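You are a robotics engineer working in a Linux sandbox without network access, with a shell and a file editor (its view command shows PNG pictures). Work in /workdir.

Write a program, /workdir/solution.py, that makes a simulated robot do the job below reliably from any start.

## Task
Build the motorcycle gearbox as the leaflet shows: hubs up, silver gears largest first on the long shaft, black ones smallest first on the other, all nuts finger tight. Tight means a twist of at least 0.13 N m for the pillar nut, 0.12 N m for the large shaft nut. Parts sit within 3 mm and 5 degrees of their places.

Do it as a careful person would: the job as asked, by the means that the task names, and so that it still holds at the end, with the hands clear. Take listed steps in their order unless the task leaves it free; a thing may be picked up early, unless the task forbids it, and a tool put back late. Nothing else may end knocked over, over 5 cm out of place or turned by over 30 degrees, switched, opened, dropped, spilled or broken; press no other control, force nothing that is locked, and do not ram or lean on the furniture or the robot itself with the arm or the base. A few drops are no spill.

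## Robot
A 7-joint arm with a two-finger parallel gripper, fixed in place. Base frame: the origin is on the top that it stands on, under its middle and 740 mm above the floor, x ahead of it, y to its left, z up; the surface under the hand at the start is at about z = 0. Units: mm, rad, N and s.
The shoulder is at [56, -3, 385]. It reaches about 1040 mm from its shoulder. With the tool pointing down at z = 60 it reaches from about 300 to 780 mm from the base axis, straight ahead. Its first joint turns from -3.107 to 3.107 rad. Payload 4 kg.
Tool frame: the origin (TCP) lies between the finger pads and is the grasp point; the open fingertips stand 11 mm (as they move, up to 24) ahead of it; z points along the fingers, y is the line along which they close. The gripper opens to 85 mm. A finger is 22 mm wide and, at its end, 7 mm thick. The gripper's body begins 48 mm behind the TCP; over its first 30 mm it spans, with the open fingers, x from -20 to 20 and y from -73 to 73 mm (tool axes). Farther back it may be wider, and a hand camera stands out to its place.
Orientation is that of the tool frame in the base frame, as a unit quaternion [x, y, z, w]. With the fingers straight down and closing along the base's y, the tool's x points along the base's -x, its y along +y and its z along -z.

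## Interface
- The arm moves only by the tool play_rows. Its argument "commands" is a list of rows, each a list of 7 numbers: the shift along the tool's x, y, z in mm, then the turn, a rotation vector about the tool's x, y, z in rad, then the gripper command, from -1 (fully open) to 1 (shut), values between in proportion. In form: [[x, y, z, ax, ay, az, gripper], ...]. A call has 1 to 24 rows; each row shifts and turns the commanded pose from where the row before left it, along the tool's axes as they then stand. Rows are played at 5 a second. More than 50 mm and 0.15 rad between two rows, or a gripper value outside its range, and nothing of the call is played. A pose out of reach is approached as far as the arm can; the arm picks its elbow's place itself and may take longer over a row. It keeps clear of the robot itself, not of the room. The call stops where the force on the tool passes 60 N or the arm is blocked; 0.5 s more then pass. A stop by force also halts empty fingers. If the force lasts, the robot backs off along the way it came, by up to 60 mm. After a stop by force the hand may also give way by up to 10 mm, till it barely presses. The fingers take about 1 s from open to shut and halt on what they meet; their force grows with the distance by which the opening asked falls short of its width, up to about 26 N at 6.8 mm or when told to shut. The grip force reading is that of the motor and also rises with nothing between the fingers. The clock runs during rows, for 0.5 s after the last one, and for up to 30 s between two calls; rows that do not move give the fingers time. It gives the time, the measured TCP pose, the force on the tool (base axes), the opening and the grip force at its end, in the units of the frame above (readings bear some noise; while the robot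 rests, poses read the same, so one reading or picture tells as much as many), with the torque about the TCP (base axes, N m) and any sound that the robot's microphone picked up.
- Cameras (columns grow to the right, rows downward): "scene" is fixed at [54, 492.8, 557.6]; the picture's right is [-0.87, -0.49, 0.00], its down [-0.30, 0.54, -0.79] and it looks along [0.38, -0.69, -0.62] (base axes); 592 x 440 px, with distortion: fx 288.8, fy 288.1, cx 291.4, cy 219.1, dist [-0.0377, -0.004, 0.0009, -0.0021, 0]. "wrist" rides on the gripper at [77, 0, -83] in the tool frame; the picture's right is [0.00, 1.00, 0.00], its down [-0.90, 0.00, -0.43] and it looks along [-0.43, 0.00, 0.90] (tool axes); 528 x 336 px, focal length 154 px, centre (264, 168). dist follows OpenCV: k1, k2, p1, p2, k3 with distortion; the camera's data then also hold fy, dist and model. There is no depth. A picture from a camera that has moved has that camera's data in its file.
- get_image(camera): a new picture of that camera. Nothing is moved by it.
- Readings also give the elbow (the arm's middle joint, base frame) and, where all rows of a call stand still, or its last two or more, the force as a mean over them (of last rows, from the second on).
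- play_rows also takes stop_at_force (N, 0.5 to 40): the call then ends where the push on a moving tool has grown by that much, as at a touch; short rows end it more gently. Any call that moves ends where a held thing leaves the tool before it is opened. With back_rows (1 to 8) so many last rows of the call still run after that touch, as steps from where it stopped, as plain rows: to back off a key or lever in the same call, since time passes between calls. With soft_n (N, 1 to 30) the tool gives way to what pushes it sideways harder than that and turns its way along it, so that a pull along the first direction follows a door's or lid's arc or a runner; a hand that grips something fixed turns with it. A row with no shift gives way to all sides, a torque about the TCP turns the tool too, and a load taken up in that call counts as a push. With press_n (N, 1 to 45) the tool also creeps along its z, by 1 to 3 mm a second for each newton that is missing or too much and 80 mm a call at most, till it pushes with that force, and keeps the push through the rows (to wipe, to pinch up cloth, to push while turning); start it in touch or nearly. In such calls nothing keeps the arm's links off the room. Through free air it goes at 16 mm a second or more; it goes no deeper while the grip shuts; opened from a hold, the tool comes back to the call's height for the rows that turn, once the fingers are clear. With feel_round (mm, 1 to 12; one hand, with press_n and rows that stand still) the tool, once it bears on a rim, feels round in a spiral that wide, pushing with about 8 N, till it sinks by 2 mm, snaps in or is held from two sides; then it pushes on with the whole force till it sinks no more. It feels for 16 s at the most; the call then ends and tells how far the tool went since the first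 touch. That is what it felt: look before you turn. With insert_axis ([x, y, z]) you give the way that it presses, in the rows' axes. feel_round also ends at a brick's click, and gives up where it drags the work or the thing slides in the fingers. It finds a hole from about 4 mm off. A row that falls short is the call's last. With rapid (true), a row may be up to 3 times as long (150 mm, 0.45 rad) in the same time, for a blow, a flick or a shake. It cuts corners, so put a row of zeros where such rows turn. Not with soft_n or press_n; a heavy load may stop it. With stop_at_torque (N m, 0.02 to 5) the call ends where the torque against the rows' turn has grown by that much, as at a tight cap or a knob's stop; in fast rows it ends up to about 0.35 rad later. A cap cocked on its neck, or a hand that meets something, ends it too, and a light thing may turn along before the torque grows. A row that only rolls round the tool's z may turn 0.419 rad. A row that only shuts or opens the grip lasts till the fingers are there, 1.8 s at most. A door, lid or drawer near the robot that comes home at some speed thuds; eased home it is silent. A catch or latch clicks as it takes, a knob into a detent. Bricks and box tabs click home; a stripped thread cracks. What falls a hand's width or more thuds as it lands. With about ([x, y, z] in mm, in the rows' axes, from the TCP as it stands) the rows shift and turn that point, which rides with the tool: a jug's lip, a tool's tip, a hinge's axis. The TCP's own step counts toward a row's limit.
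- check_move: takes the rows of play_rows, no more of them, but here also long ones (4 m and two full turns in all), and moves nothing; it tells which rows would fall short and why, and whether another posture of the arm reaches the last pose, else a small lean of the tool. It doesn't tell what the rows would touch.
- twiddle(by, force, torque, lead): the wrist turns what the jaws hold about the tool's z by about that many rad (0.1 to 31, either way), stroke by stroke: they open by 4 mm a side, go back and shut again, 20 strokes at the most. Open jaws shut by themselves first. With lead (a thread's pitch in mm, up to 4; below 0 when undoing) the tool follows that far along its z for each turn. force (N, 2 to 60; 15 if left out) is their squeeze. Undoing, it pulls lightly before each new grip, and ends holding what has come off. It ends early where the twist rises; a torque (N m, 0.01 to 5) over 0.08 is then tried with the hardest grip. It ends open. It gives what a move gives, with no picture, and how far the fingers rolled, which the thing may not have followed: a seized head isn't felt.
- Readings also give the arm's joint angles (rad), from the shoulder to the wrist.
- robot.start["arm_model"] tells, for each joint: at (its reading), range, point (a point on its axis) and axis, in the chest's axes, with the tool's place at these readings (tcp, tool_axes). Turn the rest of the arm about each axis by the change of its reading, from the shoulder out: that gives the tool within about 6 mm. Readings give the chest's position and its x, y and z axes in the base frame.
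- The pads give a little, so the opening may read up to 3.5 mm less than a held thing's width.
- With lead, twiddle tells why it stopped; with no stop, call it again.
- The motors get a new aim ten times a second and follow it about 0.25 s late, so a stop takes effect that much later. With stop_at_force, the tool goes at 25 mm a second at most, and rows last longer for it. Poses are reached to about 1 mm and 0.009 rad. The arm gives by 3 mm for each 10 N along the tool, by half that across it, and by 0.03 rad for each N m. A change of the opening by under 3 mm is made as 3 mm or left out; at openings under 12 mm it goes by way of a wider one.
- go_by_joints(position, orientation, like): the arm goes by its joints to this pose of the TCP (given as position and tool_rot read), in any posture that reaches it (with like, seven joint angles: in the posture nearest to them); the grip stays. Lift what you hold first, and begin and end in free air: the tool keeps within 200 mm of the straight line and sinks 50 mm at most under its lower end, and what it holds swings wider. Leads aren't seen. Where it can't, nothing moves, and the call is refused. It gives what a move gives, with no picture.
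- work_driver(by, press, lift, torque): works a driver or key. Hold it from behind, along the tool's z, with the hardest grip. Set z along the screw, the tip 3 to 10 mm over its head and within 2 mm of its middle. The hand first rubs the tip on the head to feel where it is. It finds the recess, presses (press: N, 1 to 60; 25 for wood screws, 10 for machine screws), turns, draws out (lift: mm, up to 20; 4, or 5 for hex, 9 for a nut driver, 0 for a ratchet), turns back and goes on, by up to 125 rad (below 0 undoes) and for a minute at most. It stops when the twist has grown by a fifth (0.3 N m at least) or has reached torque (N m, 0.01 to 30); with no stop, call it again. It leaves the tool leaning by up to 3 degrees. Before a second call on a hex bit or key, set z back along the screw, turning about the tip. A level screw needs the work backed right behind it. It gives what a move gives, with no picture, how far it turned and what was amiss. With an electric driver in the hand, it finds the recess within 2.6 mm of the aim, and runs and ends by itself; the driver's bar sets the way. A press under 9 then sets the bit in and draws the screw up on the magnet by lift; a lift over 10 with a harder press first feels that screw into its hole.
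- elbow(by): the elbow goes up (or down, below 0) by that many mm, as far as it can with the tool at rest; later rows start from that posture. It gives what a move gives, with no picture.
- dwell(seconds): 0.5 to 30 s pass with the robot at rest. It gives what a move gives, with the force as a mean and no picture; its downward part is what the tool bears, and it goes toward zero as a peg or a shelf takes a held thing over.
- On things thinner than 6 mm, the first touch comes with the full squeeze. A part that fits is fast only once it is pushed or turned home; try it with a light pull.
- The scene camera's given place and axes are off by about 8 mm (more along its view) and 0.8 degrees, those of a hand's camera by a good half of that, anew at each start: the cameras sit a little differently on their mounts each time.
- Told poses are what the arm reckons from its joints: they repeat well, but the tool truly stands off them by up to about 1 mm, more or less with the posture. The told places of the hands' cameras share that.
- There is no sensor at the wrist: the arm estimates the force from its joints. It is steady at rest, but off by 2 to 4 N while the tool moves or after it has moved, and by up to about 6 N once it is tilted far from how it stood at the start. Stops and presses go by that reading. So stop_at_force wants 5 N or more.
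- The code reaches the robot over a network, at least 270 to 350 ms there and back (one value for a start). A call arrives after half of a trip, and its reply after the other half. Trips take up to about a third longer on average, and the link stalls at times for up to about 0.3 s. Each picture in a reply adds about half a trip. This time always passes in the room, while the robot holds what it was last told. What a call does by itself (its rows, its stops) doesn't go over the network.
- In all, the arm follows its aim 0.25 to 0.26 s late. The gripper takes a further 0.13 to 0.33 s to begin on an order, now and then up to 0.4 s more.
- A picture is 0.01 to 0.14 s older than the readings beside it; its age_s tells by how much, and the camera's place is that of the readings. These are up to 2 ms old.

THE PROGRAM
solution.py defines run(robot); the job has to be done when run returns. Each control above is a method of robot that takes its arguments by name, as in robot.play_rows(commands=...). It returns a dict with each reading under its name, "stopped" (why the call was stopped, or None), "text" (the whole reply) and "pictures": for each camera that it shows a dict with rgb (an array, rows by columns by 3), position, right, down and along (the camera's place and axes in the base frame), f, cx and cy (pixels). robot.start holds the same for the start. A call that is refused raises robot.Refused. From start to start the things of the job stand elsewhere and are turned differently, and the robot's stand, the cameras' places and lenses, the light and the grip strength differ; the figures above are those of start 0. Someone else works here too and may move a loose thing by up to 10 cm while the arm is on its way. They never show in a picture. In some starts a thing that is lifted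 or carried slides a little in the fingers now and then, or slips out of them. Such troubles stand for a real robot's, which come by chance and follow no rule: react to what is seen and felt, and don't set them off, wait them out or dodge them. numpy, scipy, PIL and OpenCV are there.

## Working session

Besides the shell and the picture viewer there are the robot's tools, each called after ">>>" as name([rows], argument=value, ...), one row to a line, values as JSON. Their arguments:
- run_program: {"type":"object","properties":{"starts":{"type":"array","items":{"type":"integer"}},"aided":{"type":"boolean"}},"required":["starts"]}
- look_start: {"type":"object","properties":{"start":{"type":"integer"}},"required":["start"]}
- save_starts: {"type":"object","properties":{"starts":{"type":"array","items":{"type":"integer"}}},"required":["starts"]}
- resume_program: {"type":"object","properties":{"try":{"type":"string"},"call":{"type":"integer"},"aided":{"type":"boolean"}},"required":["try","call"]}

Start 0 reads:
clock: 0.0
position: [282.1, -363.6, 384.0]
tool_rot: [0.001, 1.0, 0.001, 0.001]
force: [0.0, 0.0, 0.0]
moment: [0.0, 0.0, 0.0]
gripper_width: 85.1
grip_force: 0.0
joint angles: [-0.956, 0.302, 0.096, 1.569, -0.031, 1.274, -2.086]
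elbow: [128.1, -106.1, 786.1]
chest position: [-0.1, -0.0, 384.8]
chest axes: [[1.0, 0.0, 0.0], [0.0, 1.0, 0.0], [0.0, 0.0, 1.0]]
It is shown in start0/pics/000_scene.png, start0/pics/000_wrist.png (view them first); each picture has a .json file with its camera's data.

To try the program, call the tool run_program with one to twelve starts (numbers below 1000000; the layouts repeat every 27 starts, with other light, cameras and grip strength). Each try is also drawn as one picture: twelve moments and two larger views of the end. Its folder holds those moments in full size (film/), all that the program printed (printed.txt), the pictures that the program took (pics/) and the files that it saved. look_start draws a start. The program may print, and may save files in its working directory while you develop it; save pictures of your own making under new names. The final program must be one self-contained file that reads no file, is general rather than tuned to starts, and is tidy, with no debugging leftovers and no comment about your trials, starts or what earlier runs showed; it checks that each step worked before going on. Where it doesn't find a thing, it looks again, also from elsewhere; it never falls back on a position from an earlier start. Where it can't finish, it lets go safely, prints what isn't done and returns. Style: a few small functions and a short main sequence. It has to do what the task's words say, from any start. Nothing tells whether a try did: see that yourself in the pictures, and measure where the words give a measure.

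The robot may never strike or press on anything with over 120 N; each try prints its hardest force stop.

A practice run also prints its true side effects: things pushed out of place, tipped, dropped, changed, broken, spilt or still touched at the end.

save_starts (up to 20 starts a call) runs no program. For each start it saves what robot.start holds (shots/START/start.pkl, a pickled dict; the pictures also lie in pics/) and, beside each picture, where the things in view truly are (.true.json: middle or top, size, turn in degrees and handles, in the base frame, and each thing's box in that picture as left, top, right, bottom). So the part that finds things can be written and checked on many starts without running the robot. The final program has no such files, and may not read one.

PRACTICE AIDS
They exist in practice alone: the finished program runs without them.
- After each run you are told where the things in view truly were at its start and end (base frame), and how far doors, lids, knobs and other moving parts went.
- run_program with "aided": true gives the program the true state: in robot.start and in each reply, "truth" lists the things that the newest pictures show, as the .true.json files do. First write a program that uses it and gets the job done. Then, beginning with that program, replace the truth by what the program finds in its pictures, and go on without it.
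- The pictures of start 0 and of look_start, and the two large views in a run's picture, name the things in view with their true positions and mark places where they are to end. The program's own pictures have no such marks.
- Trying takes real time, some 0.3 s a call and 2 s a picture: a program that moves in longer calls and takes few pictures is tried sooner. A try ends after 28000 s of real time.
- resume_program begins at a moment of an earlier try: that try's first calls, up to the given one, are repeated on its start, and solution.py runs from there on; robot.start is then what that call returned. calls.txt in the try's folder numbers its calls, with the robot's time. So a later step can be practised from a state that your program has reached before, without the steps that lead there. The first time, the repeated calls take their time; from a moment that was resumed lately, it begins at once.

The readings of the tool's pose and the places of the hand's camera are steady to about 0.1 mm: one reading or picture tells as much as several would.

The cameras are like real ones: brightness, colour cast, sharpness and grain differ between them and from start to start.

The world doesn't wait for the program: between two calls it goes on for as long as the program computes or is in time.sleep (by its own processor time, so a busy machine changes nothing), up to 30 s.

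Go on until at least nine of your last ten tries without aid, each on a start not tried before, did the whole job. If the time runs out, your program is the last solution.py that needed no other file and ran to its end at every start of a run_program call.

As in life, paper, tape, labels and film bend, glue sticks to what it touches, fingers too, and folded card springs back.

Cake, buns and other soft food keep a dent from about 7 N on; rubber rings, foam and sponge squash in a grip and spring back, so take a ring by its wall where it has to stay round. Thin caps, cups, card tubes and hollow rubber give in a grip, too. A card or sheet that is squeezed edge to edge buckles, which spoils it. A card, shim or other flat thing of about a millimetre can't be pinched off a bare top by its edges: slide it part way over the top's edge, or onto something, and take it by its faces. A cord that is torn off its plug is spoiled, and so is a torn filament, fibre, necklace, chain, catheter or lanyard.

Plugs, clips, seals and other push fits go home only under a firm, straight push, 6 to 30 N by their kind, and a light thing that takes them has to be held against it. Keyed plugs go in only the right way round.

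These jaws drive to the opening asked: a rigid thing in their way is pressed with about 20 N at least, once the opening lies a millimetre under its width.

```bash
cd /workdir; ls -laR . | head -50; cat start0/pics/*.json; nproc; free -g; python3 -c "import cv2, scipy, numpy; print(cv2.__version__, scipy.__version__, numpy.__version__)"
```

```text
.:
total 16
drwxr-xr-x  4 agent agent 4096 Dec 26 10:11 .
drwxr-xr-x 22 root  root  4096 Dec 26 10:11 ..
drwxr-xr-x  2 agent agent 4096 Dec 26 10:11 pics
drwxr-xr-x  3 agent agent 4096 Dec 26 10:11 start0

./pics:
total 8
drwxr-xr-x 2 agent agent 4096 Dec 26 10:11 .
drwxr-xr-x 4 agent agent 4096 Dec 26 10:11 ..

./start0:
total 12
drwxr-xr-x 3 agent agent 4096 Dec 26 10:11 .
drwxr-xr-x 4 agent agent 4096 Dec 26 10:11 ..
drwxr-xr-x 2 agent agent 4096 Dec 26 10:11 pics

./start0/pics:
total 656
drwxr-xr-x 2 agent agent   4096 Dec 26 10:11 .
drwxr-xr-x 3 agent agent   4096 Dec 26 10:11 ..
-rw-r--r-- 1 agent agent    274 Jan  1  1970 000_scene.json
-rw-r--r-- 1 agent agent 416181 Jan  1  1970 000_scene.png
-rw-r--r-- 1 agent agent    193 Jan  1  1970 000_wrist.json
-rw-r--r-- 1 agent agent 233725 Jan  1  1970 000_wrist.png
{"position": [54.0, 492.8, 557.6], "right": [-0.8744, -0.4853, 0.0], "down": [-0.2994, 0.5395, -0.7869], "along": [0.3819, -0.6881, -0.6171], "f": 288.8, "cx": 291.4, "cy": 219.1, "fy": 288.1, "dist": [-0.0377, -0.004, 0.0009, -0.0021, 0], "model": "radial", "age_s": 0.028}{"position": [204.6, -364.4, 467.7], "right": [0.0024, 1.0, 0.0035], "down": [0.9025, -0.0036, 0.4309], "along": [0.4309, 0.0021, -0.9025], "f": 153.6, "cx": 264.0, "cy": 168.0, "age_s": 0.036}2
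               total        used        free      shared  buff/cache   available
Mem:               3           0           3           0           0           3
Swap:              0           0           0
4.12.0 1.16.1 2.3.5
```

View /workdir/start0/pics/000_scene.png

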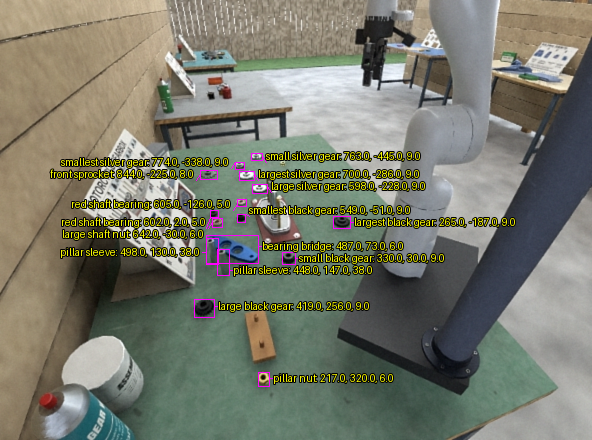

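View /workdir/start0/pics/000_wrist.png

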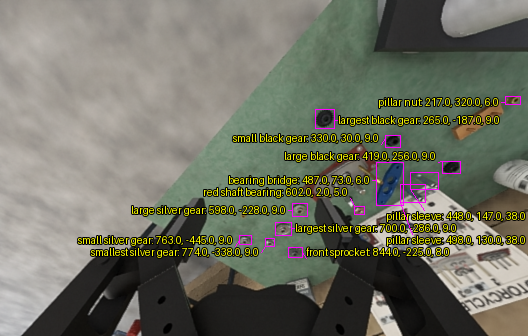

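>>> save_starts(starts=[0,1,2,3,4,5,6,7,8,9,10,11,12,13,14,15,16,17,18,19])

```text
shots/0: start.pkl, pics/000_scene.true.json, pics/000_wrist.true.json
shots/1: start.pkl, pics/000_scene.true.json, pics/000_wrist.true.json
shots/2: start.pkl, pics/000_scene.true.json, pics/000_wrist.true.json
shots/3: start.pkl, pics/000_scene.true.json, pics/000_wrist.true.json
shots/4: start.pkl, pics/000_scene.true.json, pics/000_wrist.true.json
shots/5: start.pkl, pics/000_scene.true.json, pics/000_wrist.true.json
shots/6: start.pkl, pics/000_scene.true.json, pics/000_wrist.true.json
shots/7: start.pkl, pics/000_scene.true.json, pics/000_wrist.true.json
shots/8: start.pkl, pics/000_scene.true.json, pics/000_wrist.true.json
shots/9: start.pkl, pics/000_scene.true.json, pics/000_wrist.true.json
shots/10: start.pkl, pics/000_scene.true.json, pics/000_wrist.true.json
shots/11: start.pkl, pics/000_scene.true.json, pics/000_wrist.true.json
shots/12: start.pkl, pics/000_scene.true.json, pics/000_wrist.true.json
shots/13: start.pkl, pics/000_scene.true.json, pics/000_wrist.true.json
shots/14: start.pkl, pics/000_scene.true.json, pics/000_wrist.true.json
shots/15: start.pkl, pics/000_scene.true.json, pics/000_wrist.true.json
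shots/16: start.pkl, pics/000_scene.true.json, pics/000_wrist.true.json
shots/17: start.pkl, pics/000_scene.true.json, pics/000_wrist.true.json
shots/18: start.pkl, pics/000_scene.true.json, pics/000_wrist.true.json
shots/19: start.pkl, pics/000_scene.true.json, pics/000_wrist.true.json
```

>>> look_start(start=1)

```text
clock: 0.0
position: [506.4, 247.6, 309.5]
tool_rot: [-0.002, 1.0, -0.001, 0.001]
force: [0.0, 0.0, 0.0]
moment: [0.0, 0.0, 0.0]
gripper_width: 85.2
grip_force: 0.0
joint angles: [0.241, 0.6, -0.447, 1.408, 0.267, 1.192, 2.426]
elbow: [290.0, 51.0, 734.0]
chest position: [-0.0, -0.1, 384.8]
chest axes: [[1.0, 0.0004, 0.0], [-0.0004, 1.0, 0.0], [0.0, 0.0, 1.0]]
pictures: runs/002_start1/pics/000_scene.png, runs/002_start1/pics/000_wrist.png
```

```bash
cd /workdir; ls -R shots/0 runs; cat shots/0/pics/000_scene.true.json; echo; python3 -c "
import pickle
d=pickle.load(open('shots/0/start.pkl','rb'))
for k,v in d.items():
    if k=='pictures':
        for c,p in v.items(): print(c,{a:(b if a!='rgb' else b.shape) for a,b in p.items()})
    else: print(k,v)
"
```

```text
runs:
002_start1

runs/002_start1:
pics

runs/002_start1/pics:
000_scene.json
000_scene.png
000_wrist.json
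000_wrist.png

shots/0:
pics
start.pkl

shots/0/pics:
000_scene.json
000_scene.png
000_scene.true.json
000_wrist.json
000_wrist.png
000_wrist.true.json
{"time_s": 0.0, "things": [{"name": "largest silver gear", "centre": [700.0, -286.0, 9.0], "size": [64.0, 63.0, 18.0], "yaw": 57.0, "tilt": 0, "foot_top_z": [0.0, 18.0], "box": [239, 171, 254, 180]}, {"name": "smallest black gear", "centre": [549.0, -51.0, 9.0], "size": [28.0, 28.0, 18.0], "yaw": 83.0, "tilt": 0, "foot_top_z": [0.0, 18.0], "box": [237, 214, 245, 222]}, {"name": "large silver gear", "centre": [598.0, -228.0, 9.0], "size": [56.0, 55.0, 18.0], "yaw": 105.0, "tilt": 0, "foot_top_z": [0.0, 18.0], "box": [252, 184, 267, 193]}, {"name": "small black gear", "centre": [330.0, 30.0, 9.0], "size": [36.0, 36.0, 18.0], "yaw": -36.0, "tilt": 0, "foot_top_z": [0.0, 18.0], "box": [282, 252, 295, 264]}, {"name": "small silver gear", "centre": [763.0, -445.0, 9.0], "size": [48.0, 47.0, 18.0], "yaw": 126.0, "tilt": 0, "foot_top_z": [0.0, 18.0], "box": [251, 153, 262, 160]}, {"name": "large black gear", "centre": [419.0, 256.0, 9.0], "size": [44.0, 44.0, 18.0], "yaw": -178.0, "tilt": 0, "foot_top_z": [0.0, 18.0], "box": [194, 299, 214, 317]}, {"name": "smallest silver gear", "centre": [774.0, -338.0, 9.0], "size": [40.0, 39.0, 18.0], "yaw": -135.0, "tilt": 0, "foot_top_z": [0.0, 18.0], "box": [235, 162, 244, 169]}, {"name": "largest black gear", "centre": [265.0, -187.0, 9.0], "size": [52.0, 52.0, 18.0], "yaw": -143.0, "tilt": 0, "foot_top_z": [0.0, 18.0], "box": [333, 216, 350, 228]}, {"name": "pillar sleeve", "centre": [448.0, 147.0, 38.0], "size": [19.0, 19.0, 76.0], "yaw": -106.0, "tilt": 0, "foot_top_z": [0.0, 76.0], "box": [217, 249, 229, 275]}, {"name": "red shaft bearing", "centre": [602.0, 2.0, 5.0], "size": [32.0,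 32.0, 9.0], "yaw": -146.0, "tilt": 0, "foot_top_z": [0.0, 9.0], "box": [212, 218, 222, 227]}, {"name": "pillar sleeve", "centre": [498.0, 130.0, 38.0], "size": [19.0, 19.0, 76.0], "yaw": -178.0, "tilt": 0, "foot_top_z": [0.0, 76.0], "box": [206, 238, 218, 264]}, {"name": "red shaft bearing", "centre": [605.0, -126.0, 5.0], "size": [32.0, 32.0, 9.0], "yaw": 41.0, "tilt": 0, "foot_top_z": [0.0, 9.0], "box": [237, 199, 246, 206]}, {"name": "bearing bridge", "centre": [487.0, 73.0, 6.0], "size": [168.0, 45.0, 12.0], "yaw": 178.0, "tilt": 0, "foot_top_z": [0.0, 12.0], "box": [206, 235, 258, 263]}, {"name": "front sprocket", "centre": [844.0, -225.0, 8.0], "size": [63.0, 62.0, 16.0], "yaw": 110.0, "tilt": 0, "foot_top_z": [0.0, 16.0], "box": [200, 170, 217, 179]}, {"name": "pillar nut", "centre": [217.0, 320.0, 6.0], "size": [21.0, 21.0, 11.0], "yaw": 98.0, "tilt": 0, "foot_top_z": [0.0, 11.0], "box": [258, 372, 269, 386]}, {"name": "large shaft nut", "centre": [642.0, -30.0, 6.0], "size": [27.0, 27.0, 11.0], "yaw": 30.0, "tilt": 0, "foot_top_z": [0.0, 11.0], "box": [210, 210, 218, 217]}]}
stopped None
text clock: 0.0
position: [282.1, -363.6, 384.0]
tool_rot: [0.001, 1.0, 0.001, 0.001]
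force: [0.0, 0.0, 0.0]
moment: [0.0, 0.0, 0.0]
gripper_width: 85.1
grip_force: 0.0
joint angles: [-0.956, 0.302, 0.096, 1.569, -0.031, 1.274, -2.086]
elbow: [128.1, -106.1, 786.1]
chest position: [-0.1, -0.0, 384.8]
chest axes: [[1.0, 0.0, 0.0], [0.0, 1.0, 0.0], [0.0, 0.0, 1.0]]
clock 0.0
position [282.1, -363.6, 384.0]
tool_rot [0.001, 1.0, 0.001, 0.001]
force [0.0, 0.0, 0.0]
moment [0.0, 0.0, 0.0]
gripper_width 85.1
grip_force 0.0
joint angles [-0.956, 0.302, 0.096, 1.569, -0.031, 1.274, -2.086]
elbow [128.1, -106.1, 786.1]
chest position [-0.1, -0.0, 384.8]
chest axes [[1.0, 0.0, 0.0], [0.0, 1.0, 0.0], [0.0, 0.0, 1.0]]
scene {'position': array([ 54. , 492.8, 557.6]), 'right': array([-0.8744, -0.4853,  0.    ]), 'down': array([-0.2994,  0.5395, -0.7869]), 'along': array([ 0.3819, -0.6881, -0.6171]), 'f': 288.8, 'cx': 291.4, 'cy': 219.1, 'fy': 288.1, 'dist': array([-0.0377, -0.004 ,  0.0009, -0.0021,  0.    ]), 'model': 'radial', 'age_s': 0.028, 'rgb': (440, 592, 3)}
wrist {'position': array([ 204.6, -364.4,  467.7]), 'right': array([0.0024, 1.    , 0.0035]), 'down': array([ 0.9025, -0.0036,  0.4309]), 'along': array([ 0.4309,  0.0021, -0.9025]), 'f': 153.6, 'cx': 264.0, 'cy': 168.0, 'age_s': 0.036, 'rgb': (336, 528, 3)}
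arm_model {'at': [-0.95679, 0.30264, 0.09582, 1.56835, -0.03211, 1.27357, -2.08584], 'range': [[-3.05433, 3.05433], [-2.19911, 2.19911], [-3.05433, 3.05433], [0.03491, 2.53073], [-3.05433, 3.05433], [-2.04204, 2.04204], [-3.05433, 3.05433]], 'point': [[60.0, 0.0, -128.3], [55.6, -3.1, 0.0], [86.5, -58.0, 200.9], [128.2, -106.1, 401.5], [231.6, -276.4, 340.0], [281.5, -364.5, 308.8], [281.8, -364.0, 141.3]], 'axis': [[0.0, 0.0, 1.0], [0.8174, 0.5761, 0.0], [-0.1717, 0.2436, -0.9546], [0.8662, 0.4988, -0.0285], [-0.4696, 0.8323, 0.2944], [0.8713, 0.4908, 0.0023], [-0.0012, -0.0025, 1.0]], 'slides': [False, False, False, False, False, False, False], 'tcp': [282.0, -363.6, -0.7], 'tool_axes': [[-1.0, 0.002, -0.0012], [0.002, 1.0, 0.0025], [0.0012, 0.0025, -1.0]]}
```

View /workdir/runs/002_start1/pics/000_scene.png

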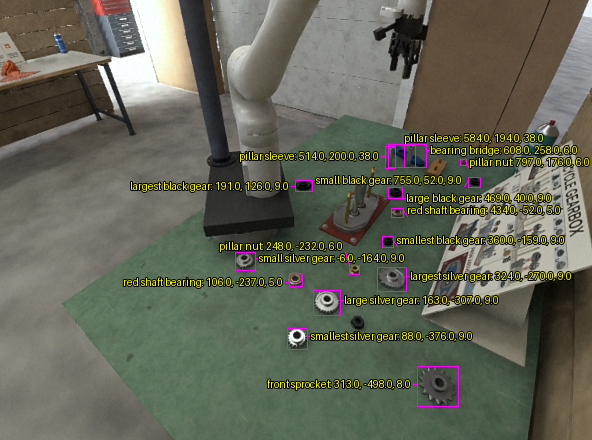

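View /workdir/runs/002_start1/pics/000_wrist.png

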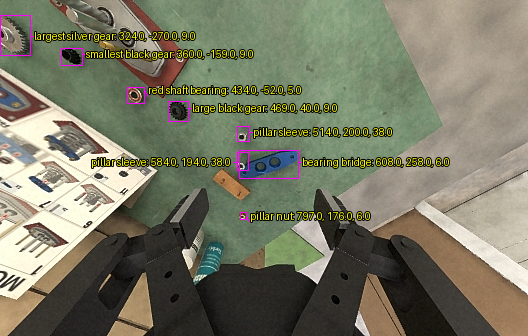

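>>> save_starts(starts=[20,21,22,23,24,25,26,27,28,29])

```text
shots/20: start.pkl, pics/000_scene.true.json, pics/000_wrist.true.json
shots/21: start.pkl, pics/000_scene.true.json, pics/000_wrist.true.json
shots/22: start.pkl, pics/000_scene.true.json, pics/000_wrist.true.json
shots/23: start.pkl, pics/000_scene.true.json, pics/000_wrist.true.json
shots/24: start.pkl, pics/000_scene.true.json, pics/000_wrist.true.json
shots/25: start.pkl, pics/000_scene.true.json, pics/000_wrist.true.json
shots/26: start.pkl, pics/000_scene.true.json, pics/000_wrist.true.json
shots/27: start.pkl, pics/000_scene.true.json, pics/000_wrist.true.json
shots/28: start.pkl, pics/000_scene.true.json, pics/000_wrist.true.json
shots/29: start.pkl, pics/000_scene.true.json, pics/000_wrist.true.json
```

```bash
cd /workdir; mkdir -p tmp; cat > tmp/mont.py <<'E'
import pickle, numpy as np, cv2, json
for b in range(0,27,9):
    ims=[]
    for s in range(b,b+9):
        d=pickle.load(open(f'shots/{s}/start.pkl','rb'))
        im=d['pictures']['scene']['rgb'][:,:,::-1].copy()
        cv2.putText(im,str(s),(5,25),0,1,(0,255,255),2)
        ims.append(cv2.resize(im,(592,440)))
    cv2.imwrite(f'tmp/m{b}.png',np.vstack([np.hstack(ims[i:i+3]) for i in (0,3,6)]))
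for s in range(30):
    d=pickle.load(open(f'shots/{s}/start.pkl','rb'))
    p=d['pictures']['scene'];w=d['pictures']['wrist']
    print(s,d['position'],p['position'],p['along'],p['f'],p['rgb'].shape,w['f'],w['rgb'].shape,w.get('dist'), np.array(w['position'])-d['position'])
E
python3 tmp/mont.py
```

```text
0 [282.1, -363.6, 384.0] [ 54.  492.8 557.6] [ 0.3819 -0.6881 -0.6171] 288.8 (440, 592, 3) 153.6 (336, 528, 3) None [-77.5  -0.8  83.7]
1 [506.4, 247.6, 309.5] [  51.2 -642.1  557.2] [ 0.1166  0.7487 -0.6526] 286.6 (440, 592, 3) 153.6 (336, 528, 3) None [-76.5  -0.7  83.6]
2 [142.6, 437.1, 393.8] [218.9 647.1 714. ] [-0.1033 -0.2693 -0.9575] 283.4 (440, 592, 3) 153.6 (336, 528, 3) None [-76.    0.3  83.5]
3 [62.2, 422.2, 357.3] [399.5 494.2 714.3] [-0.0415 -0.5541 -0.8314] 255.7 (440, 592, 3) 153.6 (336, 528, 3) None [-77.8   0.5  83.7]
4 [281.4, -420.4, 349.9] [  54.2 -496.7  715. ] [ 0.3974  0.3125 -0.8628] 332.5 (440, 592, 3) 153.6 (336, 528, 3) None [-76.5   1.2  83.8]
5 [186.9, 420.4, 330.3] [399.6 498.3 713.7] [-0.0418 -0.1665 -0.9852] 301.9 (440, 592, 3) 153.6 (336, 528, 3) None [-77.1  -1.2  83.7]
6 [462.3, 285.1, 375.2] [ 403.2 -643.4  716.5] [ 0.3045  0.6256 -0.7183] 281.9 (440, 592, 3) 153.6 (336, 528, 3) None [-77.4   0.9  83.4]
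7 [459.4, 6.9, 406.6] [  51.3 -492.8  556.6] [ 0.1235  0.6894 -0.7138] 249.7 (440, 592, 3) 153.6 (336, 528, 3) None [-76.    0.3  83.8]
8 [423.6, 205.6, 327.5] [ 223.  -493.9  556.1] [ 0.286   0.5859 -0.7583] 250.9 (440, 592, 3) 153.6 (336, 528, 3) None [-77.6   0.1  83.5]
9 [334.0, 367.1, 356.2] [ 51.3 642.3 557.1] [ 0.1189 -0.7328 -0.67  ] 318.9 (440, 592, 3) 153.6 (336, 528, 3) None [-76.5   0.4  83.7]
10 [564.1, -97.5, 303.8] [218.2 494.5 715.3] [-0.1685 -0.527  -0.833 ] 255.3 (440, 592, 3) 153.6 (336, 528, 3) None [-76.4  -0.5  83.7]
11 [532.5, -110.1, 340.2] [ 222.7 -494.5  715.5] [ 0.2567  0.527  -0.8101] 287.5 (440, 592, 3) 153.6 (336, 528, 3) None [-76.3  -0.7  83.7]
12 [269.0, 472.2, 317.0] [ 398.9 -491.   718.8] [-0.1001  0.8612 -0.4983] 296.7 (440, 592, 3) 153.6 (336, 528, 3) None [-77.3   0.5  83.6]
13 [537.3, 83.5, 329.8] [ 402.7 -492.5  557.2] [ 0.2543  0.7132 -0.6532] 316.9 (440, 592, 3) 153.6 (336, 528, 3) None [-76.8  -0.8  83.6]
14 [432.4, 306.7, 384.2] [398.9 497.5 713.9] [-0.1033 -0.2397 -0.9653] 332.0 (440, 592, 3) 153.6 (336, 528, 3) None [-76.6  -0.2  83.6]
15 [393.0, -345.0, 386.2] [  53.1 -494.3  555.8] [ 0.296   0.5426 -0.7861] 249.7 (440, 592, 3) 153.6 (336, 528, 3) None [-77.7  -0.4  83.7]
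16 [291.6, -403.3, 382.5] [225.1 493.5 717.6] [ 0.4943 -0.6208 -0.6085] 279.3 (440, 592, 3) 153.6 (336, 528, 3) None [-78.3   0.8  82.6]
17 [455.5, -61.4, 408.1] [ 56.6 496.7 556.7] [ 0.6305 -0.3211 -0.7066] 249.7 (440, 592, 3) 153.6 (336, 528, 3) None [-77.8  -0.5  83.5]
18 [495.4, 141.2, 379.8] [  56.7 -496.8  716.7] [ 0.6399  0.3056 -0.7051] 266.4 (440, 592, 3) 153.6 (336, 528, 3) None [-76.2  -0.6  83.6]
19 [435.2, 100.5, 398.2] [ 221.5 -496.   554.5] [ 0.1387  0.388  -0.9112] 249.7 (440, 592, 3) 153.6 (336, 528, 3) None [-77.    0.   83.6]
20 [471.8, 48.9, 335.8] [ 56.  645.9 715.4] [ 0.5651 -0.3886 -0.7277] 268.7 (440, 592, 3) 153.6 (336, 528, 3) None [-77.2  -0.7  83.6]
21 [561.7, 63.3, 322.7] [218.4 495.8 554.5] [-0.1544 -0.393  -0.9065] 249.7 (440, 592, 3) 153.6 (336, 528, 3) None [-76.    0.3  83.5]
22 [309.4, -382.8, 315.0] [401.3 492.1 717.4] [ 0.1251 -0.7582 -0.6399] 268.7 (440, 592, 3) 153.6 (336, 528, 3) None [-75.9  -0.6  83.9]
23 [461.9, 285.7, 332.7] [  56.7 -495.   557.8] [ 0.6397  0.4782 -0.6018] 307.8 (440, 592, 3) 153.6 (336, 528, 3) None [-77.6   0.2  83.4]
24 [477.8, 259.1, 373.3] [220.9 494.  555.5] [ 0.0863 -0.5704 -0.8168] 249.7 (440, 592, 3) 153.6 (336, 528, 3) None [-76.4   0.6  83.9]
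25 [416.0, 160.0, 372.1] [ 48.4 498.9 553.7] [-0.1448 -0.1063 -0.9837] 249.7 (440, 592, 3) 153.6 (336, 528, 3) None [-78.   -0.4  83.9]
26 [428.7, -167.0, 394.5] [ 401.5 -640.9  558.9] [ 0.1485  0.86   -0.4881] 285.8 (440, 592, 3) 153.6 (336, 528, 3) None [-76.3   0.4  83.6]
27 [398.7, -367.0, 347.0] [226.4 494.9 557.5] [ 0.6036 -0.4952 -0.6249] 249.7 (440, 592, 3) 153.6 (336, 528, 3) None [-77.8  -0.1  83.9]
28 [454.2, -91.9, 405.6] [ 222.4 -495.   715.2] [ 0.2312  0.4804 -0.846 ] 280.1 (440, 592, 3) 153.6 (336, 528, 3) None [-76.    0.   83.5]
29 [94.8, 450.3, 400.3] [219.9 646.  714.4] [-0.01   -0.3815 -0.9243] 268.2 (440, 592, 3) 153.6 (336, 528, 3) None [-77.2   0.4  83.7]
```

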